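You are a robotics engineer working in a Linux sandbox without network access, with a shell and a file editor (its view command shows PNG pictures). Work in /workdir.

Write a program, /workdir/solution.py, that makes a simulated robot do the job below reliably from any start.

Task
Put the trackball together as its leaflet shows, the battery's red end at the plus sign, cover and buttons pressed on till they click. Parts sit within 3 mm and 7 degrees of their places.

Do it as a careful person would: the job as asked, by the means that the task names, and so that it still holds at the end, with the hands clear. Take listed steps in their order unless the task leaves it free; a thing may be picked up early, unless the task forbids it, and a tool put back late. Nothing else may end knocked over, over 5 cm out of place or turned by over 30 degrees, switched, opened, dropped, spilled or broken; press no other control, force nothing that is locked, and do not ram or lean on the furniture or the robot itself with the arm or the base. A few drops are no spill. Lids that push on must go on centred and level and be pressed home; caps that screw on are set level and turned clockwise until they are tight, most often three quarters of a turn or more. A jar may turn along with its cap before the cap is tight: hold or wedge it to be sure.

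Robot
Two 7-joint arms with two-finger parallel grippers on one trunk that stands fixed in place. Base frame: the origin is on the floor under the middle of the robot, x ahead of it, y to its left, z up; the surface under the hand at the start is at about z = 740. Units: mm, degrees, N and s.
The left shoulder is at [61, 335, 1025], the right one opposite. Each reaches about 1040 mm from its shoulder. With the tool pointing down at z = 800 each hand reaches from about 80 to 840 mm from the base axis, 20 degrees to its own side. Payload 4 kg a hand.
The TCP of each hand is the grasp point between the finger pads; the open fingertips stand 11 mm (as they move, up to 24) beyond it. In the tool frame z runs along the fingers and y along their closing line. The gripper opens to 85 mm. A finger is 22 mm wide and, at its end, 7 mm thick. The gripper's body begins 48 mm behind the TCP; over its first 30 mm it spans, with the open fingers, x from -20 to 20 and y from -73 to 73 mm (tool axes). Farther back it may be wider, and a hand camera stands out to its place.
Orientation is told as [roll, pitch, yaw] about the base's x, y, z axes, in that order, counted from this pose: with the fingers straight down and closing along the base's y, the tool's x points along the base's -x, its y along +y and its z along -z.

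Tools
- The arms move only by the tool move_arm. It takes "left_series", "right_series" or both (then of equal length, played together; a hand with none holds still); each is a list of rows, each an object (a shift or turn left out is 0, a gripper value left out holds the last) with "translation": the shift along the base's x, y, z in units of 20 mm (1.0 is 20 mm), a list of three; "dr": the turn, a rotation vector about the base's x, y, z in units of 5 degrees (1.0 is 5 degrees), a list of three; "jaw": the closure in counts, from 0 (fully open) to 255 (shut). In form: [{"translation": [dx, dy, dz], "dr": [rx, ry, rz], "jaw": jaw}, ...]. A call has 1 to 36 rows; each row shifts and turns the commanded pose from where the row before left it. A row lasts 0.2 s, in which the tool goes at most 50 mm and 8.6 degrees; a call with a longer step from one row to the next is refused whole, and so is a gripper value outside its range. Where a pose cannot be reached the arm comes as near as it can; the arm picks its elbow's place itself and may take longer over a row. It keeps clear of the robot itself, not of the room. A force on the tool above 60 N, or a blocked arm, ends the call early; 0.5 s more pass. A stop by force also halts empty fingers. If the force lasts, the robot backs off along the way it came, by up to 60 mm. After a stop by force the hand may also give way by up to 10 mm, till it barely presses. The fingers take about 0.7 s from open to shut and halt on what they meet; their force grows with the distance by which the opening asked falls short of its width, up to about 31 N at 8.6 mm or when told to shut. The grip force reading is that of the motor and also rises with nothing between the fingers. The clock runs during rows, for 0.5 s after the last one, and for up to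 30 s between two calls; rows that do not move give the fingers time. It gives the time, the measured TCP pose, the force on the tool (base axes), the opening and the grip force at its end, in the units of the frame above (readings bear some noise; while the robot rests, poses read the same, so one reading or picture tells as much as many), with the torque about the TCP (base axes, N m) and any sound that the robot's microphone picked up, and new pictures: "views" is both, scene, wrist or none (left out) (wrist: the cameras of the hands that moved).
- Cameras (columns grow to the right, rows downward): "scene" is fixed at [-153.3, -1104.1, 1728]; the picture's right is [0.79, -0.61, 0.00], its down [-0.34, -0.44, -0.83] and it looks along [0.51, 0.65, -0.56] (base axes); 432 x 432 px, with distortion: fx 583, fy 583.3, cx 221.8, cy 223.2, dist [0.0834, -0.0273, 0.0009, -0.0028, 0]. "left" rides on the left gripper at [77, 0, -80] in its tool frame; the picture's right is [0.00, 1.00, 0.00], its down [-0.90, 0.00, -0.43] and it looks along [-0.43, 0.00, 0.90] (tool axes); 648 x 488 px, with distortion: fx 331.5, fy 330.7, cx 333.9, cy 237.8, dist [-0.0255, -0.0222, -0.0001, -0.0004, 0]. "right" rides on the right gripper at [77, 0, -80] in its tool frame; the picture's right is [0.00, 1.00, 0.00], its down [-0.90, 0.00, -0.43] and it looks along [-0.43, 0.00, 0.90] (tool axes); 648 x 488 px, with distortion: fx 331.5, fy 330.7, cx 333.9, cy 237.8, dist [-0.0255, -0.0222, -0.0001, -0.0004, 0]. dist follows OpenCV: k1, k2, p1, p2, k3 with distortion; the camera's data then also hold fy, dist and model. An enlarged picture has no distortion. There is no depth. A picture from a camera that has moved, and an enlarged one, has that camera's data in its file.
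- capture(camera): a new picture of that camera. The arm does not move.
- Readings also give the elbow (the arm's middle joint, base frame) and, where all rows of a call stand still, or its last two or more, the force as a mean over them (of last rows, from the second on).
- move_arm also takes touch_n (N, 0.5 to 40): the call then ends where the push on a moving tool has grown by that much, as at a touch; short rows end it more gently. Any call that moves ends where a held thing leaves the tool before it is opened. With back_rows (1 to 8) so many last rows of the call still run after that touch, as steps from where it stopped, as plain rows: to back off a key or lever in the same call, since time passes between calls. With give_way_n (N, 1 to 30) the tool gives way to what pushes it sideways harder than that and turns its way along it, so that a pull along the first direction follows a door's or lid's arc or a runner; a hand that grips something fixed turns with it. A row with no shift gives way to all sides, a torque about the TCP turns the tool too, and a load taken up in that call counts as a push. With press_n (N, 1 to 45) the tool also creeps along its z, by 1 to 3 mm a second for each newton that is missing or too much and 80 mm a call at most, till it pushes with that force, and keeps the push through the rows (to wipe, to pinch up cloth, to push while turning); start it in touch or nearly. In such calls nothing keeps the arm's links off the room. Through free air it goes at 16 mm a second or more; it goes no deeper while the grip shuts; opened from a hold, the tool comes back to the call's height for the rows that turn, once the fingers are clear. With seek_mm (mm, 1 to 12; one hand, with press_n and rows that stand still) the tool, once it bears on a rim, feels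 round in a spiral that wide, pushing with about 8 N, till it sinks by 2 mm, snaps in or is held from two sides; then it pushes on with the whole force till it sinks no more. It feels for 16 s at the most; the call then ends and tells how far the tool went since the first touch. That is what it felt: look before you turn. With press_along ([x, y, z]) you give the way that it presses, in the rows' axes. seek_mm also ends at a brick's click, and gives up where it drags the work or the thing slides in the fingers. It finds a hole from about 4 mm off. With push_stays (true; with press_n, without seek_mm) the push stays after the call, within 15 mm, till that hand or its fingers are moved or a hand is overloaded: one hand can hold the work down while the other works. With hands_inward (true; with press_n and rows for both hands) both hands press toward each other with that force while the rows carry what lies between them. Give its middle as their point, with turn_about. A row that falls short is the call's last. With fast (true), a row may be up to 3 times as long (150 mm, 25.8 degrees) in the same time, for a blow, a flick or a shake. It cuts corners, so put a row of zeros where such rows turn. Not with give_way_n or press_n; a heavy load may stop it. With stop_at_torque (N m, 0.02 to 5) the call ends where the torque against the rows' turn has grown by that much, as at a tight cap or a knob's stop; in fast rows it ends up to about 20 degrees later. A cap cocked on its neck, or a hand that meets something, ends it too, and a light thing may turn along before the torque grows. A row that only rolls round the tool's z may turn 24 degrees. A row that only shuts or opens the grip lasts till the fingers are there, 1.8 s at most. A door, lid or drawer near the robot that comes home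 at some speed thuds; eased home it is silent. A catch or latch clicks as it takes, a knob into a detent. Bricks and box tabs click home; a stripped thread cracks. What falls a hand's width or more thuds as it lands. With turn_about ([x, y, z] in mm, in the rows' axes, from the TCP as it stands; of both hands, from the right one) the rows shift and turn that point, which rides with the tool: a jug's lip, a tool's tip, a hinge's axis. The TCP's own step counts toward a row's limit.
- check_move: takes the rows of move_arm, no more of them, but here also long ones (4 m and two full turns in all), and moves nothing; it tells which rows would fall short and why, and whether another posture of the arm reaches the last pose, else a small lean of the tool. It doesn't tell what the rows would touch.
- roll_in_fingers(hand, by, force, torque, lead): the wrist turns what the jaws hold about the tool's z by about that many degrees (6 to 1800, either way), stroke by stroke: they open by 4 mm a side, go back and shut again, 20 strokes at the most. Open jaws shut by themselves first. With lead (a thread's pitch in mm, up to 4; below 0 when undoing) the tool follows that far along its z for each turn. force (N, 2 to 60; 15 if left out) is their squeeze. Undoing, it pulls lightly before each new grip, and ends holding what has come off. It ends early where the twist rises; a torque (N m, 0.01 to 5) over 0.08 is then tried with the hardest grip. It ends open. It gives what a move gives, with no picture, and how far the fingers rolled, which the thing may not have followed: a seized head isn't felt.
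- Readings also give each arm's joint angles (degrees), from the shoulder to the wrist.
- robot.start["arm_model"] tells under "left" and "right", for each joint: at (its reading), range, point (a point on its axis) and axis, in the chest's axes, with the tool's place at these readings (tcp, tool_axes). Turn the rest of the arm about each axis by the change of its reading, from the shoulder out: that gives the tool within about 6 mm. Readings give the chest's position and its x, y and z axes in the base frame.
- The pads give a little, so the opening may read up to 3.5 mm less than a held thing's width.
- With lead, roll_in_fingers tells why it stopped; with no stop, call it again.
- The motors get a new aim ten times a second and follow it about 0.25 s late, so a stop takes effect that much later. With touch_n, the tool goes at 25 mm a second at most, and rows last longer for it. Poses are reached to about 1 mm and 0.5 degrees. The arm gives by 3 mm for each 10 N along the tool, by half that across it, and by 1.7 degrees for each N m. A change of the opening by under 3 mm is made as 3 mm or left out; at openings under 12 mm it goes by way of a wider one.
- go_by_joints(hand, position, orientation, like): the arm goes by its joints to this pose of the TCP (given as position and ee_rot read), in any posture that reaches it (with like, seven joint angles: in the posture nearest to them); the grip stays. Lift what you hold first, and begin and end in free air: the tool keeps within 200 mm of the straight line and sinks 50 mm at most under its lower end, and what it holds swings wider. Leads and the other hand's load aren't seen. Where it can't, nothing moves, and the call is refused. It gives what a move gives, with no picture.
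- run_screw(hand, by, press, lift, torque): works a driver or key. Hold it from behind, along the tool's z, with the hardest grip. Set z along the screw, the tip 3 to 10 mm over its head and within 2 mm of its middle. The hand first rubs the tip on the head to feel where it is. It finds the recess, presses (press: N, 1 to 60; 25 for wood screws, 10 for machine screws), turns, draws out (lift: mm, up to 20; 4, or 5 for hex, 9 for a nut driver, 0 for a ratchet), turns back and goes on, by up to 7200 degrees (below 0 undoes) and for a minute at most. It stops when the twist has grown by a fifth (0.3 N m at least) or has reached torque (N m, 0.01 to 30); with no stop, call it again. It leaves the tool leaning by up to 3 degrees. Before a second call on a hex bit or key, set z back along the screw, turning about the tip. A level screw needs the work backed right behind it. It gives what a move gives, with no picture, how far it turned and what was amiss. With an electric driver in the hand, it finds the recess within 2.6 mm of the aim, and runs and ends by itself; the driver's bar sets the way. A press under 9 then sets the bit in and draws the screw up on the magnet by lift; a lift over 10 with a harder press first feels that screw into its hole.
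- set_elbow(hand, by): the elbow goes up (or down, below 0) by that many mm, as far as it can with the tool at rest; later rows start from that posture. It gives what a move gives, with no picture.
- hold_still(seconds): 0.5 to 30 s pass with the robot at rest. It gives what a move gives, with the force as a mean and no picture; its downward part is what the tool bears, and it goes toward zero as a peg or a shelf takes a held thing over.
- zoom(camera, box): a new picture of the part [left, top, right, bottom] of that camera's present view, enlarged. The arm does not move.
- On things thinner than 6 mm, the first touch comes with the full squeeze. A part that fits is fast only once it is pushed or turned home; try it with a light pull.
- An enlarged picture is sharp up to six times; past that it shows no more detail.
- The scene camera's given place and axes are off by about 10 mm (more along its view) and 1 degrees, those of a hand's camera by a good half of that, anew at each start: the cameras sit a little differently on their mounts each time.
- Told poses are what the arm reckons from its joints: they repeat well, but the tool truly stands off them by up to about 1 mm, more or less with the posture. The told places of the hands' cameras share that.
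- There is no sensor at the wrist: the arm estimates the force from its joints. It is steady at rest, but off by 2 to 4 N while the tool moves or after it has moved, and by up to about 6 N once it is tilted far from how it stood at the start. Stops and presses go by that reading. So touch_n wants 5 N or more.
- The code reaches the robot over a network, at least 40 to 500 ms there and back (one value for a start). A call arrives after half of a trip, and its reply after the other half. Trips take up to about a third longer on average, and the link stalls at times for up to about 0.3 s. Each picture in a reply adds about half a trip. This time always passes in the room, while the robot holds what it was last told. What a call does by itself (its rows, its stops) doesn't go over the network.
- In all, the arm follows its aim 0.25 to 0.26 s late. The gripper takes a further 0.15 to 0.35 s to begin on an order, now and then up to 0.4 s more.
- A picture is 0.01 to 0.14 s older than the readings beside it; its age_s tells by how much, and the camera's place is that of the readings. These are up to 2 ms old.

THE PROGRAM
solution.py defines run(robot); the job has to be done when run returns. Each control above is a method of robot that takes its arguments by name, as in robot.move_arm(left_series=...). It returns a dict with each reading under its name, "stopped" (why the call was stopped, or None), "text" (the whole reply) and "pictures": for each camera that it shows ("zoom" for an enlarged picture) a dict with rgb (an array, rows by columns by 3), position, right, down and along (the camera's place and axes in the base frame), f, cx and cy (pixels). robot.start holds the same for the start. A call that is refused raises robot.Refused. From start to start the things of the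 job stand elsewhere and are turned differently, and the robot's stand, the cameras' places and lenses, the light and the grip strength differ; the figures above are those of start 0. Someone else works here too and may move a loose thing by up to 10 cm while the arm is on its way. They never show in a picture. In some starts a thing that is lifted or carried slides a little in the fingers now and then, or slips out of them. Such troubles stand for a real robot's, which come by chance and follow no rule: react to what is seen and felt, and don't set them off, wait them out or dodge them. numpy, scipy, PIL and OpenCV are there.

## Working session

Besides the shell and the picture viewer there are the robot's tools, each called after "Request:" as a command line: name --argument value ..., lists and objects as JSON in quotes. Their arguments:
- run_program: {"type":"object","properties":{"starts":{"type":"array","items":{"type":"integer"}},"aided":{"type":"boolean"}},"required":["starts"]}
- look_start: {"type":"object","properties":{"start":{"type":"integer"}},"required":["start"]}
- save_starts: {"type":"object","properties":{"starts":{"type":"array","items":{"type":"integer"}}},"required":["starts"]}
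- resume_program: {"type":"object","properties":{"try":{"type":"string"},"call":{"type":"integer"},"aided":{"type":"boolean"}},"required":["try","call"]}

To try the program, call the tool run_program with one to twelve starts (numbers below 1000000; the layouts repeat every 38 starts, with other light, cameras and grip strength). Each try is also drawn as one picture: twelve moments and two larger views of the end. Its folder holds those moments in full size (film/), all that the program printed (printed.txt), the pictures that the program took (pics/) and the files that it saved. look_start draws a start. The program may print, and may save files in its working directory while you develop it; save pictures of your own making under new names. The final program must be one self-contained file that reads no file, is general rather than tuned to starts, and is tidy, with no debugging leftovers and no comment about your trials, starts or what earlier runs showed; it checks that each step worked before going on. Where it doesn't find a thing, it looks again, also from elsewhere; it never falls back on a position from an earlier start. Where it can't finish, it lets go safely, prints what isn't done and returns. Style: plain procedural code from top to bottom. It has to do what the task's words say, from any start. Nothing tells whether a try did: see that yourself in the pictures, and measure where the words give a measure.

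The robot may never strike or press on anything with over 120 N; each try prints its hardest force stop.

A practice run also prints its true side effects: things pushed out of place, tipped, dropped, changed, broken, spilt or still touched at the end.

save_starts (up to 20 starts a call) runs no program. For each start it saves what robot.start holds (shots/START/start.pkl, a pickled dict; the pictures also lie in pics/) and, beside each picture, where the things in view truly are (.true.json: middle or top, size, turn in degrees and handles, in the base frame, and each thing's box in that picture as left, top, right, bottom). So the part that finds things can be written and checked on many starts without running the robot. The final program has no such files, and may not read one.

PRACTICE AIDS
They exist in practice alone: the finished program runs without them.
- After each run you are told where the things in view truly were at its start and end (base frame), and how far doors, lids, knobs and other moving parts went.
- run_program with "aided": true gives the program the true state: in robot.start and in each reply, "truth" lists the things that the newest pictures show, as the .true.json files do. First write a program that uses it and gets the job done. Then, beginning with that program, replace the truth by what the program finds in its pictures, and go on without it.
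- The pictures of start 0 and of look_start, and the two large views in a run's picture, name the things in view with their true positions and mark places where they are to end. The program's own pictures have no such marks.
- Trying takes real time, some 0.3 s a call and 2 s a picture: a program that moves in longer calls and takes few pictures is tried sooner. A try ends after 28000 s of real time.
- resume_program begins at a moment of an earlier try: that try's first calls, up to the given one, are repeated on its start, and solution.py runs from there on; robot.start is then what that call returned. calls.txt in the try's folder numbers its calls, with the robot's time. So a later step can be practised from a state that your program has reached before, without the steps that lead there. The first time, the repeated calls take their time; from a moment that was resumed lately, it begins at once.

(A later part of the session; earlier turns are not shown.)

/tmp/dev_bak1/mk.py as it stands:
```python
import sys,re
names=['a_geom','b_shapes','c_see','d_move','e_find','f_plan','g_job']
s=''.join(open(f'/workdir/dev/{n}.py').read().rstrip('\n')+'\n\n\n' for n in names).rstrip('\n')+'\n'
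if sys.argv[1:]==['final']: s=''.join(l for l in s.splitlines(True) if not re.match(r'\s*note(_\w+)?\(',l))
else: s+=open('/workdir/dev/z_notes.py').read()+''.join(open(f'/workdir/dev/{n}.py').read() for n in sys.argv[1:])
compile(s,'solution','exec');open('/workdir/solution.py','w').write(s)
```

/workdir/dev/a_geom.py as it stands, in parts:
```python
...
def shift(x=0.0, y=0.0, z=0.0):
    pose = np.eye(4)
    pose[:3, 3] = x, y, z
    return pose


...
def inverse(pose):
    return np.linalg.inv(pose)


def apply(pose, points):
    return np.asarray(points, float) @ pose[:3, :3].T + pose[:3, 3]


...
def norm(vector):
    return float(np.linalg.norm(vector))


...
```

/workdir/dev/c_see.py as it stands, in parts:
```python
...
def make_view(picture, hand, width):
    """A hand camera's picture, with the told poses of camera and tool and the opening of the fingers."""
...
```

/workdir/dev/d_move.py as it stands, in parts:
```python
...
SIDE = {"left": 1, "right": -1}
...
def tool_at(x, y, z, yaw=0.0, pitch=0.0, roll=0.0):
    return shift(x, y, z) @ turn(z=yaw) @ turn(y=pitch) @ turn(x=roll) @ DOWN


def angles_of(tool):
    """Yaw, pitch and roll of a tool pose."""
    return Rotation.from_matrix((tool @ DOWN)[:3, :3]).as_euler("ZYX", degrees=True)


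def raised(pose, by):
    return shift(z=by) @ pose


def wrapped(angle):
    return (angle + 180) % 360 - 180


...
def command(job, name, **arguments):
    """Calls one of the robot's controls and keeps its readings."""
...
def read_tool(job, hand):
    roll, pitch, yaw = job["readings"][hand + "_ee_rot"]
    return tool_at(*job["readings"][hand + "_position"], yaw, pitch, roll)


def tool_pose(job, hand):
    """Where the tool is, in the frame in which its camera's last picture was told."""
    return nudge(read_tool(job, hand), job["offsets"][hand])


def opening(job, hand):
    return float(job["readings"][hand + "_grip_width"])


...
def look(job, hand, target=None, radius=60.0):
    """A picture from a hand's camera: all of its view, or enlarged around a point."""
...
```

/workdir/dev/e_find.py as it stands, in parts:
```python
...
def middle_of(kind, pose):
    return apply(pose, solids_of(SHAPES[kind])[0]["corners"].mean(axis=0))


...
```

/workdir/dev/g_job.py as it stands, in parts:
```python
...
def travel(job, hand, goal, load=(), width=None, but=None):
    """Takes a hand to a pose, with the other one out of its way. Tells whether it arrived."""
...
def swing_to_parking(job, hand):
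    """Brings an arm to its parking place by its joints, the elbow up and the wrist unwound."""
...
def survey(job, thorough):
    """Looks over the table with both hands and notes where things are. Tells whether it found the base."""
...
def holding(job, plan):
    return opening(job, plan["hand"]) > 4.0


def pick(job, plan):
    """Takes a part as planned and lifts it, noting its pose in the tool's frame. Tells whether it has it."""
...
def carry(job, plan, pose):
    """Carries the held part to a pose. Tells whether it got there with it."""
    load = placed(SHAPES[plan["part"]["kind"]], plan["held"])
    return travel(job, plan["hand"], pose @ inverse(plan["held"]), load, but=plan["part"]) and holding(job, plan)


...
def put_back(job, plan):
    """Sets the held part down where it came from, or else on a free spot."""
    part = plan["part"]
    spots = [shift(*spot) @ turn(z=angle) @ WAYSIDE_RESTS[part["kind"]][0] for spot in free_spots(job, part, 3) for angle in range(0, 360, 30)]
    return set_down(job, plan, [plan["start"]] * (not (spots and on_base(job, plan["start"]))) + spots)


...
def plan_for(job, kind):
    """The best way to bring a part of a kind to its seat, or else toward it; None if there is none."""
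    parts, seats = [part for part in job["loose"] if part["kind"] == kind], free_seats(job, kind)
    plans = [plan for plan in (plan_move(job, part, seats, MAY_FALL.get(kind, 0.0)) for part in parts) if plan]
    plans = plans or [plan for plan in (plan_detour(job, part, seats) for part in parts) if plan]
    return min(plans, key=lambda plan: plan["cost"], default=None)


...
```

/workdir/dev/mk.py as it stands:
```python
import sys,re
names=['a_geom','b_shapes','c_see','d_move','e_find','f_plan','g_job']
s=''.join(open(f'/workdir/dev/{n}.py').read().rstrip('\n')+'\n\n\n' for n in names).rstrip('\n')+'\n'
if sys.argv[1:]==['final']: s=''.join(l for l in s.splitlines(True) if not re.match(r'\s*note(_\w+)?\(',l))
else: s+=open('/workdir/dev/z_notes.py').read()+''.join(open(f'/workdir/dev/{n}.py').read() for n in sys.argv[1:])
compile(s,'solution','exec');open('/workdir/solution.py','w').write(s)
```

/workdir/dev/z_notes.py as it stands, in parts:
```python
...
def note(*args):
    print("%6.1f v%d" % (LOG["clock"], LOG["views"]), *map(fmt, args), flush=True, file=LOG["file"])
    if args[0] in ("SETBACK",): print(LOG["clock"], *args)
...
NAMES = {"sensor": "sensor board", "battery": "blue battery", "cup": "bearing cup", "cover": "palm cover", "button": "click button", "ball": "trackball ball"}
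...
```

View /tmp/b.png

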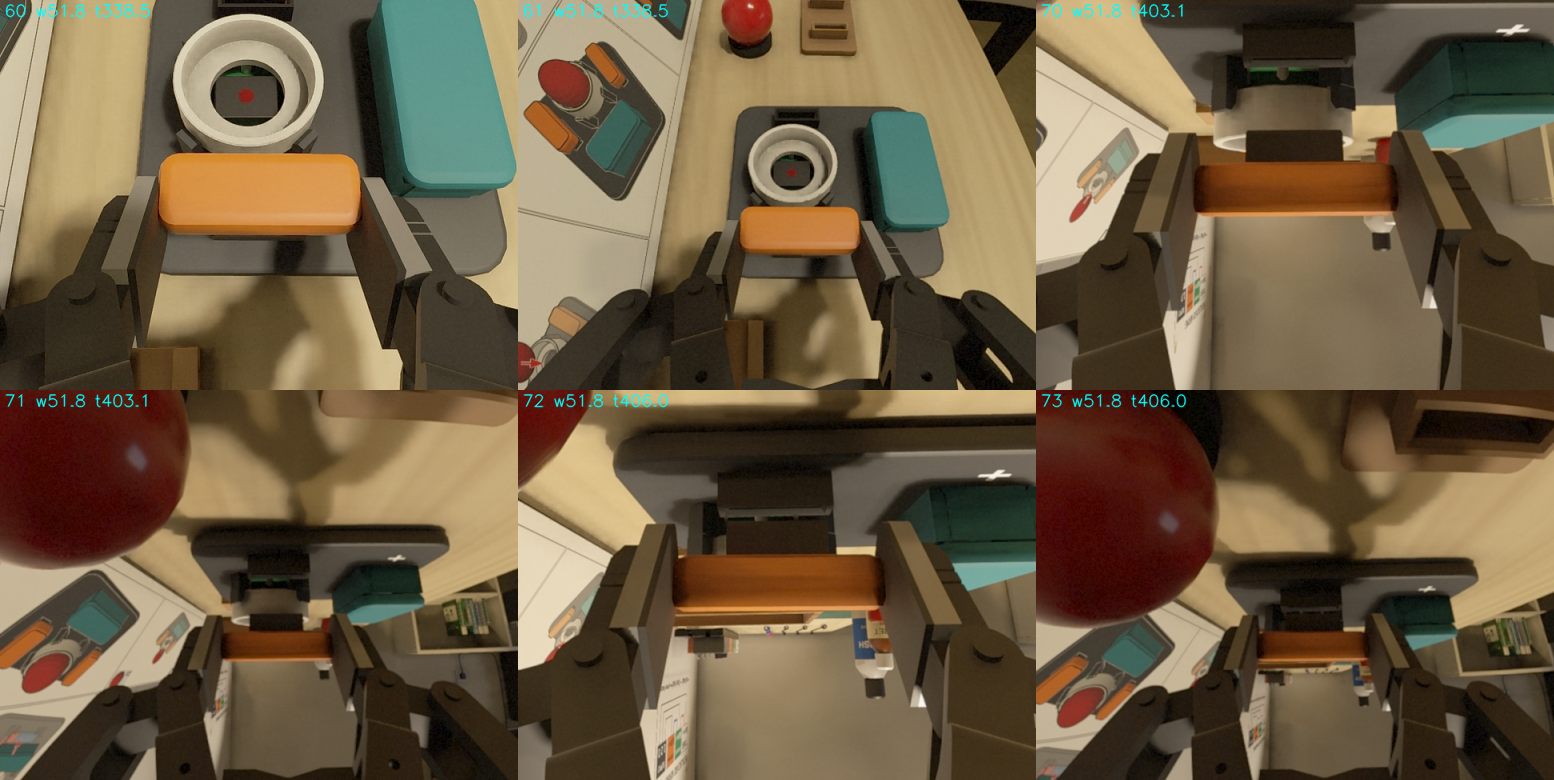

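View /tmp/a.png

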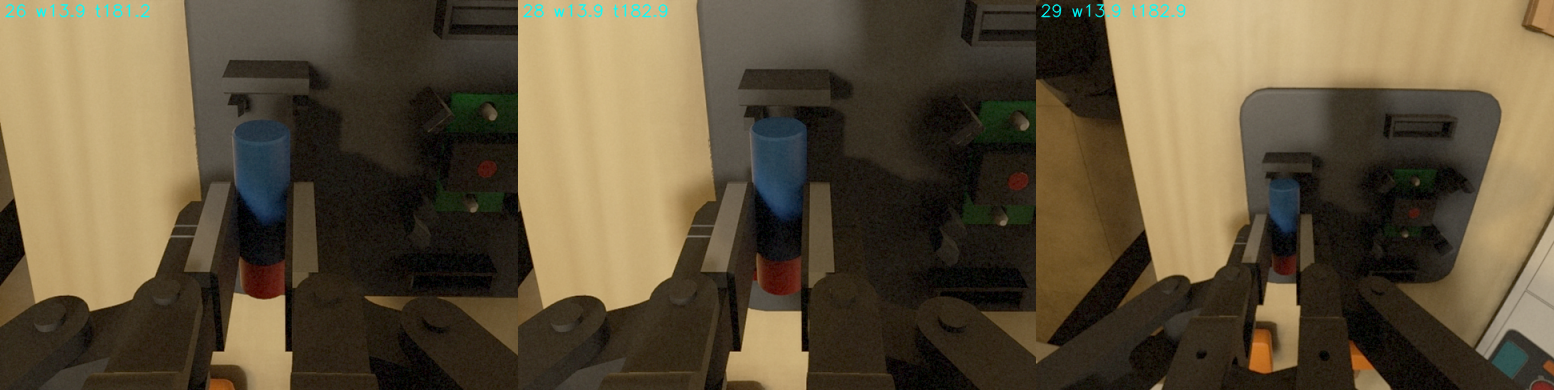

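```bash
cd /workdir/runs && for r in 020_start1 020_start2 021_start0 021_start5 021_start6 021_start10 021_start13 022_start0 022_start10 022_start13 022_start22; do echo == $r; grep -E "  held \[|PLAN|left the tool" $r/notes.txt | awk '{ if ($3=="PLAN") printf "\n%s %s w%s: ", $4,$5,$6; else if ($3=="held") {gsub(/ +/," "); sub(/^ ?[0-9.]+ v[0-9]+ held /,""); sub(/tilt true/,"t"); printf "%s | ", $0} else printf " LEFT " }' | cut -c1-260; echo; done
```

```text
== 020_start1

sensor left w24: [-0.76 -0.68 -0.48 -0.06 -0.69 0.15] 0.85 (0, 0, 0) ERR [-0.13 0.48 0.4 ] t 0 est 1.0 | [-0.09 -0.08 0.15 -0.1 -0.09 -0. ] 0.93 (0, 0, 0) ERR [-0.47 -0.07 0.86] t 1 est 0.5 | 
battery left w14: 
battery left w14: 
battery left w14: [ 0.12 -0.46 0.45 0. -0.47 0.22] 0.95 (0, 0, 0) ERR [0.24 1.11 1.63] t 33 est 0.3 | [ 0.15 -0.1 -0.19 -0. 0. 0.12] 0.84 (0, 0, 0) ERR [-0.26 0.84 2.17] t 32 est 0.1 | 
cup left w52: [ 0.43 -0.72 -0.23 -0.06 -0.24 -0. ] 0.80 (0, 0, 0) ERR [-0.56 0.22 2.37] t 0 est 0.3 | [ 0. -0.01 -0.01 -0.02 0. -0. ] 0.79 (0, 0, 0) ERR [-0.28 0.21 2.06] t 0 est 0.3 | 
cover left w38: [-0.34 -0.69 -0.81 -0.16 -1.55 -0.02] 0.90 (0, 0, 0) ERR [-0.06 1.45 0.79] t 1 est 1.8 | [-0.11 -0.17 0.03 0.04 -0.08 0.37] 0.91 (0, 0, 0) ERR [-0.17 0.98 0.59] t 2 est 0.1 | 
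button left w20: [ 1.15 -0.63 -0.97 -0.2 0.15 0.35] 0.92 (0, 0, 0) ERR [1.04 1.51 1.07] t 2 est 0.1 | [ 0.69 -0.14 -0.91 -0.11 1.35 0.24] 1.00 (0, 0, 0) ERR [1.79 1.84 2.45] t 3 est 1.6 | [ 0.23 -0.11 -0.16 -0.1 0.58 0.2 ] 0.88 (0, 0, 0) ERR [1.38 2.06 1.94] t
button right w20: [-0.14 -0.21 -0.7 -0.14 -0.61 0.75] 0.94 (0, 0, 0) ERR [-0.45 0.66 0.33] t 1 est 1.1 | [ 0.18 -0.01 -0.29 -0.04 0.12 -0.26] 0.98 (0, 0, 0) ERR [-0.35 0.75 0.46] t 1 est 0.4 | [ 0.07 0.05 0.01 -0.04 0.15 0.13] 0.94 (0, 0, 0) ERR [-0.15 0.61 0.
ball right w44: [-0.26 0.07 0.04 -0. 0.06 -0. ] 0.43 (6, 6, 25) ERR [ 0.52 -0.02 0.46] t 1 est 0.2 | [ 0.64 -0.15 -0.89 0. -0.39 -0.01] 0.72 (6, 6, 25) ERR [-0.61 -0.54 0.68] t 0 est 0.5 | 
ball left w44: [-4.06 0.12 5.96 -0. -0.11 -0. ] 0.50 (6, 6, 25) ERR [ 1.32 -2.28 -5.34] t 0 est 0.5 | [ 1.66 -0.18 -1.89 0.01 -24.84 0.01] 0.52 (6, 6, 25) ERR [ 0.74 -0.89 -3.54] t 1 est 24.8 | [ 0.66 -0.3 -1.22 -0.01 -12.07 -0.03] 0.68 (6, 6, 25) ERR [ 0.39 0
ball left w44: [-4.39 0.03 6.01 0. -0.01 0.01] 0.45 (6, 6, 25) ERR [ 0.89 -2.74 -4.06] t 49 est 0.2 | [-2.8 -0.4 6.03 0. 12.02 0.01] 0.69 (6, 6, 25) ERR [ 1.94 1.37 -4.91] t 49 est 12.0 | 
ball left w44: [-1.04 -0.25 0.07 -0. 11.95 -0.01] 0.57 (6, 6, 25) ERR [ 0.57 -0.49 -0.03] t 37 est 11.6 | [ 1.07 -0.22 -0.02 -0. 0.18 -0.01] 0.61 (6, 6, 25) ERR [-0.29 0.51 0.49] t 25 est 0.3 | 
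ball left w44: [ -1.34 -0.06 5.47 -0.01 -24.87 -0.01] 0.53 (6, 6, 25) ERR [ 0.81 -1.25 -4.51] t 24 est 25.1 | [ 0.03 -0.35 -1.69 -0.01 -25.15 -0. ] 0.63 (6, 6, 25) ERR [ 0.06 0.39 -2.89] t 38 est 25.1 | 
ball left w44: [-0.99 -0.17 -0.41 -0. 12.07 0. ] 0.71 (6, 6, 25) ERR [0.11 1.75 0.04] t 62 est 12.4 | [ 0.73 -0.51 -0.78 0. -12.12 0.02] 0.74 (0, 0, -12) ERR [1.19 0.76 0.93] t 70 est 12.0 | 
ball left w44: [ -2.55 -0.26 6.28 -0. -24.91 0.01] 0.56 (6, 6, 25) ERR [ 0.11 -1.54 -5.1 ] t 59 est 25.1 | [ 0.06 -0.28 -1.8 -0.01 -25.05 -0.01] 0.54 (6, 6, 25) ERR [-0.59 0.93 -4.41] t 84 est 24.8 | 
ball left w44: [-3.63 -0.08 5.72 0. 0.06 -0. ] 0.55 (6, 6, 25) ERR [ 0.51 -2.27 -4.84] t 119 est 0.3 | [ 0.99 -0.11 -1.14 0. -12.15 0.02] 0.60 (6, 6, 25) ERR [ 0.45 -1.2 -3.27] t 119 est 11.9 | 

== 020_start2

sensor left w24: [-0.19 0.27 0.56 0.01 -0.16 0.26] 0.96 (0, 0, 0) ERR [-0.17 0.72 0.18] t 1 est 0.1 | [ 0.17 0.15 -0.28 -0.13 0.22 -0.21] 0.94 (0, 0, 0) ERR [-0.31 1.03 0.07] t 1 est 0.2 | 
battery left w14: [-0.4 0.55 0.81 0.01 0.23 -0.11] 0.98 (0, 0, 0) ERR [-0.17 1.16 0.97] t 0 est 0.2 | [ 0.04 -0.05 0.05 0.01 0.13 0.1 ] 0.96 (0, 0, 0) ERR [0.23 1.56 1.06] t 0 est 0.3 | 
cup left w52: [ 0.57 0.39 0.01 0.08 -0.78 -0. ] 0.86 (0, 0, 0) ERR [-1.62 1.33 2.13] t 0 est 0.6 | [-0.02 0.02 0.03 0.06 -0.02 -0. ] 0.86 (0, 0, 0) ERR [-1.05 0.93 1.16] t 1 est 0.2 | 
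cover left w38: [-0.11 0.59 -0.36 0.14 -2.07 -0.52] 0.95 (0, 0, 0) ERR [-0.36 1.72 1. ] t 0 est 2.0 | [-0.03 0.03 0.01 -0.07 -0.07 -0.01] 0.93 (0, 0, 0) ERR [0.04 1.37 0.35] t 1 est 0.3 | 
button right w20: [ 0.42 0.4 -0.25 0.2 -0.37 0.32] 0.95 (0, 0, 0) ERR [ 0.28 -0.55 0.23] t 1 est 0.4 | [ 0.18 0.09 -0.31 0.07 0.4 -0.2 ] 0.85 (0, 0, 0) ERR [ 0.53 -0.99 0.37] t 2 est 0.6 | [-0.08 0.02 0.11 0.1 -0.3 -0.38] 0.83 (0, 0, 0) ERR [ 1.15 -0.52 -0.23]
button left w20: [ 0.17 0.21 0.58 0.11 -1.42 -0.2 ] 0.98 (0, 0, 0) ERR [-0.61 0.79 -1. ] t 1 est 1.2 | [ 0.23 0.07 -0.31 0.08 0.72 -0.53] 0.89 (0, 0, 0) ERR [-0.5 0.55 -0.29] t 2 est 0.6 | 
ball right w44: [ 0.55 0.44 0.16 0. 11.98 0.01] 0.50 (6, 6, 25) ERR [ 0.31 0.72 -0.03] t 74 est 12.0 | [-3.03 0.28 5.63 0. 0.16 -0. ] 0.67 (6, 6, 25) ERR [ 1.84 -3.91 -5.41] t 86 est 0.1 | 

== 021_start0

sensor right w24:  LEFT 
sensor  w: 
sensor  w: 
sensor  w: 
sensor  w: 
sensor  w: 
sensor  w: 
sensor  w: 
sensor  w: 
sensor  w: 
sensor  w: 
sensor  w: 

== 021_start5

sensor left w24:  LEFT 
sensor left w24: [ 1.76 0.68 -0.87 0.1 -0.79 -0.39] 0.84 (0, 0, 0) ERR [-0.05 0.58 2.24] t 1 est 1.2 | [ 0.79 -0.04 -0.98 -0.03 -0.48 0.39] 0.87 (0, 0, 0) ERR [ 0.1 -0.49 3.28] t 1 est 0.3 | 
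battery left w14: [-0.57 0.62 0.8 0.01 1.71 -0.04] 0.91 (0, 0, 0) ERR [1.04 1.86 2.6 ] t 1 est 1.4 | [-0.4 0.05 0.45 0.01 -1.13 -0.08] 0.98 (0, 0, 0) ERR [1.01 0.9 2.69] t 2 est 1.2 | 
cup left w52: [-0.54 0.44 0.44 0.09 0.21 -0.02] 0.58 (6, 6, 25) ERR [0.53 0.23 0.3 ] t 1 est 0.0 | [ 0.92 0.19 -3.36 0.07 -3.3 0.03] 0.49 (6, 6, 25) ERR [0.98 2.21 4.32] t 1 est 3.3 | [-1.45 -0.11 3. -0.12 -0.94 -0.02] 0.55 (6, 6, 25) ERR [0.14 0.4 1.01] t 1 e
cover left w38: [ 0.48 0.79 2.9 0.32 -0.71 -0.3 ] 0.91 (0, 0, 0) ERR [0.99 2.3 2.95] t 0 est 0.6 | [-0.04 0.01 0.12 0.04 -0.23 -0.05] 0.92 (0, 0, 0) ERR [1.72 2.12 2.18] t 1 est 0.4 | 
button left w20: [-0.09 0.46 -1.66 0.18 -2.14 1.02] 0.96 (0, 0, 0) ERR [ 2.07 -0.1 2.63] t 0 est 2.4 | [ 1.31 0.02 -1.63 0.07 2.06 -0.15] 0.94 (0, 0, 0) ERR [2.42 0.11 4.22] t 2 est 1.9 | [-1.21 -0.04 1.09 -0.01 -0.86 -0.44] 0.85 (0, 0, 0) ERR [-1.04 -0.78 3.1
button left w20: [-0.36 0.58 -2.13 0.21 -3.17 0.1 ] 0.83 (0, 0, 0) ERR [0.79 0.11 1.72] t 1 est 3.0 | [ 0.82 0.1 2.14 0. 2.14 -0.69] 0.86 (0, 0, 0) ERR [-0.38 -0.79 2.66] t 3 est 1.7 | 
button left w20: [-0.19 0.56 -1.88 0.2 -3.09 0.25] 0.84 (0, 0, 0) ERR [ 0.62 -0.3 1.37] t 0 est 2.9 | [ 1.13 0. -1.22 0.06 1.2 0.31] 0.76 (0, 0, 0) ERR [ 1.76 -0.68 2.65] t 3 est 1.0 | [-0.55 -0.01 0.38 0.07 0.08 -0.86] 0.87 (0, 0, 0) ERR [-0.77 -0.79 2.97] t 
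button left w20: [-0.19 0.61 -2.23 0.17 -3.08 -0.11] 0.87 (0, 0, 0) ERR [ 0.43 -0.27 1.37] t 1 est 3.1 | [ 0.17 0.03 -0.47 0.05 0.74 -0.3 ] 0.87 (0, 0, 0) ERR [-1.3 0.35 1.92] t 3 est 0.7 | 
button right w20: [-0.23 0.63 -0.88 0.19 -1.44 -1.02] 0.97 (0, 0, 0) ERR [-0.85 1.59 1.4 ] t 1 est 1.7 | [ 0.28 0.17 -0.2 0.08 0.34 -0.04] 0.96 (0, 0, 0) ERR [-1.22 2.15 1.47] t 2 est 0.2 | 
button left w20: [-0.07 0.61 -1.29 0.19 -1.8 0.61] 0.85 (0, 0, 0) ERR [ 1.52 -0.27 1.77] t 0 est 1.7 | [-0.58 0.13 0.68 0.11 -0.79 0.12] 0.80 (0, 0, 0) ERR [ 1.26 -0.28 1.21] t 2 est 1.1 | 
ball right w44: 

== 021_start6

sensor left w24: [-0.39 0.36 -1.15 -0.04 -1.28 0.56] 0.79 (0, 0, 0) ERR [0.21 0.81 1.18] t 1 est 1.9 | [-0.13 0.06 0.28 0.07 0.41 0.09] 0.84 (0, 0, 0) ERR [0.4 0.08 0.51] t 2 est 0.6 | 
battery left w14: [ 0.05 0.38 -0.64 -0.01 0.11 0.13] 1.00 (0, 0, 0) ERR [-0.02 0.24 1.07] t 0 est 0.2 | [ 0.09 0.02 -0.18 -0. 0.04 -0.11] 1.00 (0, 0, 0) ERR [-0.59 0.86 1.1 ] t 1 est 0.1 | 
cup left w52: [ 1.44 0.59 -3.02 0.12 2.95 -0.02] 0.74 (0, 0, 12) ERR [-0.64 0.73 2.31] t 0 est 2.9 | [-1.53 -0.13 1.61 -0.05 -5.79 -0.01] 0.73 (0, 6, -12) ERR [0.17 0.75 0.61] t 3 est 5.7 | 
cover left w38: [ 0.18 0.44 -1.46 0.05 -1.47 0.23] 0.93 (0, 0, 0) ERR [1.31 0.45 0.76] t 1 est 1.2 | [ 0.16 0.04 -0.18 -0.05 0.15 -0.1 ] 0.90 (0, 0, 0) ERR [1.78 0.26 1.75] t 2 est 0.1 | 
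button right w20: [ 0.17 0.25 -0.35 0.1 -0.97 -0.67] 1.00 (0, 0, 0) ERR [ 0.01 -1.14 0.26] t 2 est 0.9 | [ 1.04 -0.03 -1.01 0.03 1.18 -0.6 ] 0.92 (0, 0, 0) ERR [ 0.47 -1.59 0.99] t 3 est 1.2 | 
button left w52: [ 0.32 0.39 -1.21 0.04 -2.18 0.01] 0.97 (0, 0, 0) ERR [ 0.84 -0. 1.38] t 0 est 2.5 | [-0.14 0.13 -0.53 -0.01 -1.9 0.12] 1.00 (0, 0, 0) ERR [0.86 0.21 2.37] t 3 est 1.8 | 
ball left w44: 

== 021_start10

sensor left w24: [-1.06 0.15 -0.29 -0.05 -0.64 0.02] 0.79 (0, 0, 0) ERR [ 0.43 0.21 -0.07] t 0 est 0.8 | [ 0.51 -0.09 -0.56 0.02 -0.19 0.06] 0.83 (0, 0, 0) ERR [-0.06 -0.15 0.42] t 0 est 0.3 | [-0.27 0.1 0.2 0.03 -0.56 -0.06] 0.78 (0, 0, 0) ERR [-0.17 -0.74 0.
battery left w14:  LEFT 
battery left w14: [-0.02 0.07 -1.2 -0.01 -0.2 0.41] 1.00 (0, 0, 0) ERR [0.26 0.09 1.04] t 11 est 0.0 | [ 0.29 0.03 -0.42 -0. 0.37 -0.39] 0.96 (0, 0, 0) ERR [0.37 0.3 0.8 ] t 11 est 0.3 | 
cup left w52: [-0.47 0.12 -1.59 -0.08 -1.03 0.01] 0.71 (6, 6, 25) ERR [-0.09 -0.35 0.77] t 0 est 1.2 | [ 0.11 -0. -0.18 -0.16 0.13 0.01] 0.69 (6, 6, 25) ERR [ 0.49 -0.1 0.27] t 1 est 0.3 | 
cover left w38: [ 0.01 -0.23 -0.97 -0.05 -1.5 0.6 ] 0.89 (0, 0, 0) ERR [-0.27 1.42 0.91] t 0 est 1.7 | [ 0.01 -0.04 -0.04 0. 0.22 0.1 ] 0.87 (0, 0, 0) ERR [-0.21 0.64 1.79] t 1 est 0.3 | 
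button left w52: [-0.58 0.05 1.75 0.07 0.3 -0.3 ] 0.85 (0, 0, 0) ERR [0.34 0.52 0.62] t 3 est 0.6 | [ 1.11 -0.26 -1.37 0.06 1.47 -0.19] 0.71 (6, 6, 25) ERR [-0.16 2.4 -0.12] t 3 est 1.2 | 
button right w52: 
button right w52: [ 0.18 0.54 -0.07 -0.08 -6.55 0.23] 0.73 (6, 0, -12) ERR [-0.55 -0.04 0.51] t 0 est 6.4 | [-0.72 -0.21 1.98 0.07 4.35 -0.37] 0.74 (0, 0, 0) ERR [-0.09 2.42 -0.03] t 7 est 4.3 | [-1.26 -0.06 1.5 -0.02 -0.42 0.15] 0.78 (0, 0, 0) ERR [ 0.04 4.05
button left w20: [ 0.44 -0.14 -1.85 -0.03 -1.29 0.46] 1.00 (0, 0, 0) ERR [ 1.55 -0.02 1.69] t 0 est 1.4 | [ 0.04 -0.16 -0.18 -0.02 -0.01 0.21] 0.98 (0, 0, 0) ERR [ 1.42 -0.23 1.51] t 1 est 0.1 | [ 0.23 0.1 -0.18 0.02 0.28 -0.04] 0.98 (0, 0, 0) ERR [1.41 0.18 1
button left w20: [ 0.89 -0.22 0.71 -0.13 -0.5 0.81] 0.95 (0, 0, 0) ERR [0.81 0.35 1.6 ] t 1 est 0.5 | [ 0.17 -0.02 -0.21 -0. 0.16 -0.11] 0.95 (0, 0, 0) ERR [0.95 0.21 2.57] t 1 est 0.4 | 
ball right w44: 

== 021_start13

sensor left w24: [-0.74 -0.37 -0.84 -0.05 -1.06 -0.52] 0.86 (0, 0, 0) ERR [-0.51 -1. 1.22] t 1 est 1.6 | [ 0.19 -0.05 -0.17 -0.03 0.36 0. ] 0.81 (0, 0, 0) ERR [ 0.5 -0.87 1.36] t 1 est 0.5 | [-0.09 0.03 0.11 -0.03 -0.16 0.04] 0.83 (0, 0, 0) ERR [-0.32 -0.56 0.
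sensor left w24: 

== 022_start0

sensor right w24: [-0.05 0.17 0.01 -0.01 -0.03 -0.04] 0.94 ERR [-0.6 0.28 -0.03] t 0 est 0.2 | [-0. 0.03 0. -0.02 -0.05 0. ] 0.95 ERR [-0.14 -0.43 0.08] t 0 est 0.2 | 
battery left w50: [ 0.45 0.18 0.07 -0. 0. 0.04] 1.00 ERR [-0.29 0.53 0.14] t 0 est 0.1 | 
battery right w14: [ 0.06 0.31 0.02 0. 0.03 -0.22] 0.96 ERR [-0.02 0.06 0.62] t 1 est 0.2 | [-0.95 -0.05 3.38 0. -2.54 -0. ] 0.87 ERR [-0.39 -1.07 -1.65] t 1 est 2.7 | 
cup right w52: [-0.14 0.12 -0.41 0.01 -0.76 -0.01] 0.68 ERR [-0.73 -0.83 -0.28] t 0 est 1.0 | [ 0. 0. -0.09 -0.01 -0.11 -0.01] 0.76 ERR [-0.73 0.21 -0.31] t 1 est 0.4 | 
cover right w38: [ 0.32 0.3 -0.08 0.01 -0.07 0.01] 0.92 ERR [-0.39 -0.3 -0.22] t 1 est 0.2 | [ 0.07 0.02 -0.1 -0. -0.1 -0.05] 0.92 ERR [-0.42 -0.3 -0.33] t 0 est 0.3 | 
button right w20: 
button right w20: [ 0.24 0.33 -0.05 0.02 -0.12 0.54] 0.78 ERR [-0.24 -0.02 0.26] t 0 est 0.3 | [ 0.05 -0.12 -0.06 -0.01 -0.07 0.14] 0.88 ERR [-0.02 0.01 0.43] t 1 est 0.2 | 
button right w52: [-0.15 0.15 -0.11 -0.02 -0.04 0.25] 0.84 ERR [-0.66 0.09 -0.58] t 1 est 0.2 | [-0.1 0.12 -0.09 -0.01 -0.06 0.14] 0.78 ERR [-0.07 0.41 -0.3 ] t 1 est 0.3 | 
ball right w44: 

== 022_start10

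sensor left w24:  LEFT 
sensor left w24: [-1.01 0.16 0.03 0.03 0.03 0.06] 0.91 ERR [0.06 0.31 0.12] t 0 est 0.2 | [ 0.02 -0.05 0.08 -0. 0.1 0.13] 0.96 ERR [ 0.72 -0.18 0.6 ] t 0 est 0.3 | 
battery left w14: [-0.03 0.22 -0.04 -0. -0.02 0. ] 1.00 ERR [ 0.93 -0.25 -0.17] t 1 est 0.1 | [ 0.03 -0. -0.03 -0. -0.01 -0.03] 0.95 ERR [ 0.3 -0.15 0.06] t 1 est 0.0 | 
cup left w52: [-0.45 0.27 -0.15 -0.01 -0.16 -0.01] 0.73 ERR [ 1.05 -1.07 -0.55] t 0 est 0.2 | [ 0.05 0.01 -0.11 -0.02 -0.13 0. ] 0.70 ERR [ 0.1 -0.99 -0.67] t 0 est 0.3 | 
cover left w38: [-0.08 0.1 -0.09 -0.01 -0.14 0.11] 0.99 ERR [ 0.85 -1.02 -0.5 ] t 0 est 0.3 | [-0.02 -0.03 -0.1 -0.02 -0.15 0.05] 0.99 ERR [ 0.75 0.07 -0.6 ] t 0 est 0.2 | 
button left w52: [-0.17 0.17 -0.01 -0.01 0.03 0.1 ] 0.96 ERR [ 0.72 0.41 -1.03] t 0 est 0.4 | [-0. -0.01 -0.03 -0.03 0.01 0.11] 0.96 ERR [ 0.09 0.36 -1.44] t 0 est 0.2 | 
button right w52: [-3.71 -0.11 5.17 0.13 -5.06 -0.63] 0.72 ERR [-0.41 5.96 -0.22] t 1 est 5.0 | [-1.18 -0.06 0.4 -0.14 -2.81 0.79] 0.66 ERR [-0.15 6.61 -0.6 ] t 5 est 3.1 | 

== 022_start13

sensor left w24: [-0.74 0.08 -0.08 0. -0.13 -0.05] 0.81 ERR [-0.49 -1.18 0.49] t 0 est 0.2 | [ 0.02 0.01 -0.03 0. -0.04 -0.02] 0.82 ERR [-0.61 -1.39 0.85] t 1 est 0.2 | 
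battery left w14: [-1.49 0.01 -0.13 -0. -0.18 -0.02] 1.00 ERR [ 0.83 -1.3 -0.38] t 2 est 0.2 | [ 0.06 0.04 -0.08 -0. -0.14 -0.04] 1.00 ERR [ 1.15 -0.82 -0.56] t 1 est 0.0 | 
cup left w52: [ 0.23 0.11 -0.14 0. -0.15 -0.01] 0.69 ERR [-1.57 -1.88 0.15] t 0 est 0.4 | [ 0.23 0.04 -0.15 0. -0.2 -0. ] 0.75 ERR [-0.77 -1.51 1.15] t 0 est 0.3 | 
cover right w38: [-0.09 -0.01 -0.08 -0. 0.02 -0.15] 0.81 ERR [ 0.61 -1.55 -1.21] t 0 est 0.3 | [-0.04 -0.01 -0.08 0.01 0.02 0. ] 0.81 ERR [ 0.05 -1.56 -1.24] t 0 est 0.4 | 
button left w20: [-0.31 0.18 -0.09 0.01 -0.11 -0.33] 0.98 ERR [-0.76 -1.37 0.63] t 0 est 0.4 | [-0.1 -0.01 -0.09 -0. -0.13 -0.12] 0.98 ERR [-0.36 -1.27 0.73] t 0 est 0.3 | 
button left w52: [ 0.07 -0.04 0. -0.05 0. 0.27] 0.89 ERR [-0.16 -1.55 0.56] t 0 est 0.1 | [-0.03 -0.03 -0. -0.02 -0.01 0.04] 0.90 ERR [-0.45 -0.91 1.29] t 0 est 0.2 | 
ball right w44: 

== 022_start22

sensor left w24: [ 0.03 -0. 0.03 0.03 0.12 0.01] 0.96 ERR [ 0.38 0.48 -0.21] t 1 est 0.2 | [-0.08 0.01 0.04 0.02 0.13 0.01] 0.95 ERR [0.02 0.6 0.55] t 1 est 0.2 | 
battery left w14:  LEFT 
battery left w14: [-1.64 -0.1 3.27 0. -0.96 -0.27] 0.74 ERR [-0.12 1.92 -2.22] t 113 est 0.7 | [-0.04 -0.08 -0.03 0. -0.07 0.08] 0.81 ERR [-0.02 1.99 -2.2 ] t 113 est 0.3 | 
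cup left w52: [-0.49 0.11 -0.23 -0.02 -2.37 -0.04] 0.67 ERR [ 0.42 0.22 -0.87] t 0 est 2.5 | [ 0.01 0.04 -0.06 -0.01 0.02 -0.01] 0.67 ERR [ 0.01 0.56 -0.15] t 2 est 0.1 | 
cover left w38: [ 0.23 0.17 -0.14 -0.02 -0.17 0.29] 0.99 ERR [ 0.62 -0.09 0.09] t 0 est 0.3 | [ 0. -0.05 -0.12 -0.01 -0.16 0.13] 0.99 ERR [ 0.04 0.32 -0.53] t 0 est 0.3 | 
button left w20: [ 1.64 0.06 -0.01 0. -0.11 0.15] 0.80 ERR [2.24 0.8 2.72] t 5 est 0.5 | [ 0.03 -0.03 -0.03 0. -0.05 -0.08] 0.88 ERR [ 2.64 -0.02 2.8 ] t 4 est 0.3 | [ 0.02 0.04 -0.02 0.01 -0.07 0.11] 0.88 ERR [2.26 0.75 2.68] t 4 est 0.4 | [-0.06 -0.02 -0.04 
button left w52: [-2.05 0.2 2.68 -0.07 -3.14 0.59] 0.84 ERR [-0.06 0.96 0.38] t 2 est 3.3 | [ 0.13 0.02 -0.01 -0.02 -0.1 0.1 ] 0.72 ERR [0.07 1.61 0.64] t 5 est 0.1 | 
ball left w44: 
```

```bash
cd /workdir/dev && cat > x_slide.py <<'EOF'

def new_job(robot):
    job = {"robot": robot, "readings": dict(robot.start), "working": None, "calibrated": set(), "sure": False, "clicks": 0,
           "mounts": {hand: np.zeros(6) for hand in SIDE}, "offsets": {hand: np.zeros(6) for hand in SIDE},
           "base": None, "leaflets": [], "loose": [], "fitted": [], "failed grips": [], "work area": None, "lost at": None}
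    job["biases"] = {hand: make_view(robot.start["pictures"][hand], hand, 0)["tool"][:3, 3] - read_tool(job, hand)[:3, 3] for hand in SIDE}
    return job
def true_in_tool(job, plan, tag):
    kind = plan["part"]["kind"]; tool = tool_pose(job, plan["hand"])
    T = [t for t in job["readings"].get("truth") or [] if NAMES[kind].split()[-1] == t["name"].split()[-1]]
    if not T: return note("TRUE none")
    t = min(T, key=lambda t: norm(tool[:3, 3] - t["centre"]))
    note("TRUE", tag, kind, apply(inverse(tool), t["centre"]), "tilt", t["tilt"], "yaw", round(wrapped(t["yaw"] - angles_of(tool)[0])), "w", opening(job, plan["hand"]))
_set_fingers = set_fingers
CUR = {}
def set_fingers(job, hand, width):
    r = _set_fingers(job, hand, width)
    if width == 0 and CUR.get("plan"):
        look(job, hand, middle_of(CUR["plan"]["part"]["kind"], CUR["plan"]["part"]["pose"]), 50); true_in_tool(job, CUR["plan"], "closed")
    return r
def run(robot):
    job = new_job(robot)
    for hand in SIDE: swing_to_parking(job, hand)
    for kind in ["cover", "button", "cup", "sensor", "battery", "button", "cover"]:
        if not job["sure"]: job["sure"] = survey(job, False)
        plan = CUR["plan"] = plan_for(job, kind)
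        if not plan: continue
        note("PLAN", kind, plan["hand"], plan["width"], angles_of(plan["start"] @ plan["grip"]))
        if not pick(job, plan): continue
        hand = plan["hand"]
        look(job, hand, middle_of(kind, tool_pose(job, hand) @ plan["held"]), 50); true_in_tool(job, plan, "lifted")
        home = raised(plan["part"]["pose"] @ inverse(plan["part"]["pose"]) @ plan["start"], 45)
        for k in range(4):
            ok = carry(job, plan, shift(-30, 50 * SIDE[hand]) @ home if k % 2 == 0 else home)
            look(job, hand, middle_of(kind, tool_pose(job, hand) @ plan["held"]), 50); true_in_tool(job, plan, "carried")
            if not holding(job, plan): break
        if not (holding(job, plan) and put_back(job, plan)): job["sure"] = False
    hand = job["working"]
    travel(job, hand, tool_at(600, 100 * SIDE[hand], 860, 60))
    total = np.zeros(3); p0 = np.array(job["readings"][hand + "_position"])
    for step in [(0, 0, -5)] * 3 + [(0.4, 0, 0)] * 4 + [(-0.4, 0, 0)] * 4 + [(0, 0.4, 0)] * 4 + [(0, -0.4, 0)] * 4 + [(0, 0, 0)] * 2 + [(0, 0, -3)] * 3 + [(0, 0, 3)] * 3 + [(0, 0, -3), (0.5, 0, -3), (-0.5, 0, -3), (0, 0.5, -3), (0, -0.5, -3), (0, 0, -3), (0, 0, -3)]:
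        r = command(job, "move_arm", **{hand + "_series": [{"translation": (np.array(step) / 20).tolist()}]})
        total += step
        note("STEP", list(step), np.array(r[hand + "_position"]) - p0 - total, r[hand + "_ee_rot"], r[hand + "_joint angles"])
EOF
python3 mk.py x_slide
```

```text
(no output)
```

Request:
run_program --starts '[22,5,10]' --aided true

```text
start 22: the program ran to its end; ended at 357 s after 233 calls; force stops 0; side effects: none; picture: runs/023_start22/film.png
truly, at the start (base frame, mm): trackball base middle [647.0, 140.0, 754.0], turned -91.0 degrees; sensor board middle [521.0, 72.0, 745.0], turned -97.0 degrees; blue battery middle [689.0, 307.0, 747.0], turned -16.0 degrees; bearing cup middle [595.0, 302.0, 748.0], turned -170.0 degrees; trackball ball middle [692.0, 8.0, 762.0], turned -87.0 degrees; palm cover middle [524.0, -27.0, 752.0], turned 56.0 degrees; click button middle [601.0, 36.0, 750.0], turned 97.0 degrees; click button middle [606.0, -53.0, 758.0], turned -87.0 degrees; wax tin middle [551.0, 405.0, 758.0], turned -90.0 degrees; oil bottle middle [551.0, 478.0, 778.0], turned -90.0 degrees; card cradle middle [691.0, 250.0, 744.0], turned -90.0 degrees; polish bottle middle [551.0, 545.0, 793.0], turned -90.0 degrees; red spring box middle [451.0, -235.0, 758.0], turned -85.0 degrees; button holder middle [605.0, -31.0, 747.0], turned -87.0 degrees; green damper box middle [546.0, -235.0, 758.0], turned -93.0 degrees; yellow switch box middle [356.0, -235.0, 758.0], turned -98.0 degrees
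truly, at the end (base frame, mm): trackball base middle [647.0, 140.0, 754.0], turned -91.0 degrees; sensor board middle [523.0, 71.0, 745.0], turned -97.0 degrees; blue battery middle [664.0, 304.0, 747.0], turned -150.0 degrees; bearing cup middle [597.0, 301.0, 748.0], turned -169.0 degrees; trackball ball middle [692.0, 8.0, 762.0], turned -87.0 degrees; palm cover middle [525.0, -28.0, 752.0], turned 56.0 degrees; click button middle [601.0, 36.0, 750.0], turned 97.0 degrees; click button middle [544.0, 136.0, 751.0], turned 30.0 degrees; button holder middle [605.0, -31.0, 747.0], turned -87.0 degrees; ball stand middle [681.0, -35.0, 744.0], turned -90.0 degrees; card cradle middle [691.0, 250.0, 744.0], turned -90.0 degrees; trackball leaflet middle [832.0, 110.0, 873.0], turned -90.0 degrees; brown carton left bottom flap middle [341.0, -525.0, 748.0], turned to 0.0 degrees (shut 90.0, open 0.0); brown carton left wall middle [426.0, -525.0, 748.0], turned to 2.0 degrees (shut 90.0, open 0.0); wax tin middle [551.0, 405.0, 758.0], turned -90.0 degrees; teal keycap box middle [346.0, -345.0, 758.0], turned -86.0 degrees
truly, parts that move: brown carton left bottom flap turns from 90 (shut) to 0 (open) degrees: 0 at the start, 0 to 0 on the way, 0 at the end; brown carton left wall turns from 90 (shut) to 0 (open) degrees: 2 at the start, 2 to 2 on the way, 2 at the end; brown carton front bottom flap turns from 90 (shut) to 0 (open) degrees: 0 at the start, 0 to 0 on the way, 0 at the end; brown carton left top flap turns from 90 (shut) to 0 (open) degrees: 0 at the start, 0 to 0 on the way, 0 at the end; brown carton front top flap turns from 90 (shut) to 0 (open) degrees: 0 at the start, 0 to 0 on the way, 0 at the end

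start 5: the program ran to its end; ended at 366 s after 238 calls; force stops 0; side effects: none; picture: runs/023_start5/film.png
truly, at the start (base frame, mm): trackball base middle [545.0, 132.0, 754.0], turned -98.0 degrees; sensor board middle [585.0, 314.0, 745.0], turned 131.0 degrees; blue battery middle [521.0, 269.0, 747.0], turned -142.0 degrees; bearing cup middle [517.0, 334.0, 748.0], turned 175.0 degrees; trackball ball middle [641.0, -52.0, 766.0], turned -73.0 degrees; palm cover middle [483.0, -14.0, 752.0], turned -83.0 degrees; click button middle [569.0, 19.0, 758.0], turned -92.0 degrees; click button middle [560.0, -45.0, 757.0], turned -114.0 degrees; wax tin middle [501.0, 405.0, 758.0], turned -90.0 degrees; oil bottle middle [501.0, 478.0, 778.0], turned -90.0 degrees; card cradle middle [641.0, 250.0, 744.0], turned -90.0 degrees; polish bottle middle [501.0, 545.0, 793.0], turned -90.0 degrees; green damper box middle [496.0, -235.0, 758.0], turned -93.0 degrees; red spring box middle [401.0, -235.0, 758.0], turned -85.0 degrees; button holder middle [569.0, -3.0, 747.0], turned -92.0 degrees; care box middle [701.0, 465.0, 755.0], turned -90.0 degrees
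truly, at the end (base frame, mm): trackball base middle [545.0, 132.0, 754.0], turned -98.0 degrees; sensor board middle [585.0, 315.0, 745.0], turned 130.0 degrees; blue battery middle [522.0, 270.0, 747.0], turned -141.0 degrees; bearing cup middle [518.0, 334.0, 748.0], turned 177.0 degrees; trackball ball middle [641.0, -52.0, 766.0], turned -73.0 degrees; palm cover middle [484.0, -13.0, 752.0], turned -83.0 degrees; click button middle [569.0, 19.0, 758.0], turned -92.0 degrees; click button middle [632.0, 8.0, 751.0], turned -120.0 degrees; button holder middle [569.0, -3.0, 747.0], turned -92.0 degrees; card cradle middle [641.0, 250.0, 744.0], turned -90.0 degrees; trackball leaflet middle [785.0, 95.0, 873.0], turned -90.0 degrees; ball stand middle [641.0, -52.0, 744.0], turned -73.0 degrees; brown carton left wall middle [376.0, -525.0, 748.0], turned to 2.0 degrees (shut 90.0, open 0.0); brown carton left top flap middle [461.0, -525.0, 748.0], turned to 0.0 degrees (shut 90.0, open 0.0); purple cable box middle [391.0, -345.0, 758.0], turned -96.0 degrees; brown carton left bottom flap middle [291.0, -525.0, 748.0], turned to 0.0 degrees (shut 90.0, open 0.0)
truly, parts that move: brown carton left wall turns from 90 (shut) to 0 (open) degrees: 2 at the start, 2 to 2 on the way, 2 at the end; brown carton left top flap turns from 90 (shut) to 0 (open) degrees: 0 at the start, 0 to 0 on the way, 0 at the end; brown carton left bottom flap turns from 90 (shut) to 0 (open) degrees: 0 at the start, 0 to 0 on the way, 0 at the end; brown carton front top flap turns from 90 (shut) to 0 (open) degrees: 0 at the start, 0 to 0 on the way, 0 at the end

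start 10: the program ran to its end; ended at 370 s after 233 calls; force stops 0; side effects: none; picture: runs/023_start10/film.png
truly, at the start (base frame, mm): trackball base middle [630.0, 95.0, 754.0], turned -92.0 degrees; sensor board middle [508.0, 123.0, 745.0], turned 138.0 degrees; blue battery middle [632.0, 205.0, 747.0], turned 119.0 degrees; bearing cup middle [517.0, 216.0, 748.0], turned -17.0 degrees; trackball ball middle [689.0, -53.0, 766.0], turned -73.0 degrees; palm cover middle [514.0, -162.0, 752.0], turned -125.0 degrees; click button middle [567.0, -49.0, 750.0], turned 39.0 degrees; click button middle [601.0, -143.0, 750.0], turned 20.0 degrees; wax tin middle [551.0, 355.0, 758.0], turned -90.0 degrees; oil bottle middle [551.0, 428.0, 778.0], turned -90.0 degrees; card cradle middle [691.0, 200.0, 744.0], turned -90.0 degrees; polish bottle middle [551.0, 495.0, 793.0], turned -90.0 degrees; green damper box middle [546.0, -285.0, 758.0], turned -93.0 degrees; red spring box middle [451.0, -285.0, 758.0], turned -85.0 degrees; care box middle [751.0, 415.0, 755.0], turned -90.0 degrees; yellow switch box middle [356.0, -285.0, 758.0], turned -98.0 degrees
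truly, at the end (base frame, mm): trackball base middle [630.0, 95.0, 754.0], turned -92.0 degrees; sensor board middle [509.0, 123.0, 745.0], turned 138.0 degrees; blue battery middle [632.0, 205.0, 747.0], turned 118.0 degrees; bearing cup middle [518.0, 216.0, 748.0], turned -15.0 degrees; trackball ball middle [689.0, -53.0, 766.0], turned -73.0 degrees; palm cover middle [520.0, -113.0, 752.0], turned 90.0 degrees; click button middle [529.0, -8.0, 751.0], turned -120.0 degrees; click button middle [601.0, -143.0, 750.0], turned 20.0 degrees; card cradle middle [691.0, 200.0, 744.0], turned -90.0 degrees; ball stand middle [689.0, -53.0, 744.0], turned -73.0 degrees; button holder middle [616.0, -77.0, 747.0], turned -93.0 degrees; trackball leaflet middle [838.0, 65.0, 873.0], turned -90.0 degrees; wax tin middle [551.0, 355.0, 758.0], turned -90.0 degrees; teal keycap box middle [346.0, -395.0, 758.0], turned -86.0 degrees; purple cable box middle [441.0, -395.0, 758.0], turned -96.0 degrees; brown carton left bottom flap middle [341.0, -575.0, 748.0], turned to 0.0 degrees (shut 90.0, open 0.0)
truly, parts that move: brown carton left bottom flap turns from 90 (shut) to 0 (open) degrees: 0 at the start, 0 to 0 on the way, 0 at the end; brown carton left wall turns from 90 (shut) to 0 (open) degrees: 2 at the start, 2 to 2 on the way, 2 at the end; brown carton front bottom flap turns from 90 (shut) to 0 (open) degrees: 0 at the start, 0 to 0 on the way, 0 at the end
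```

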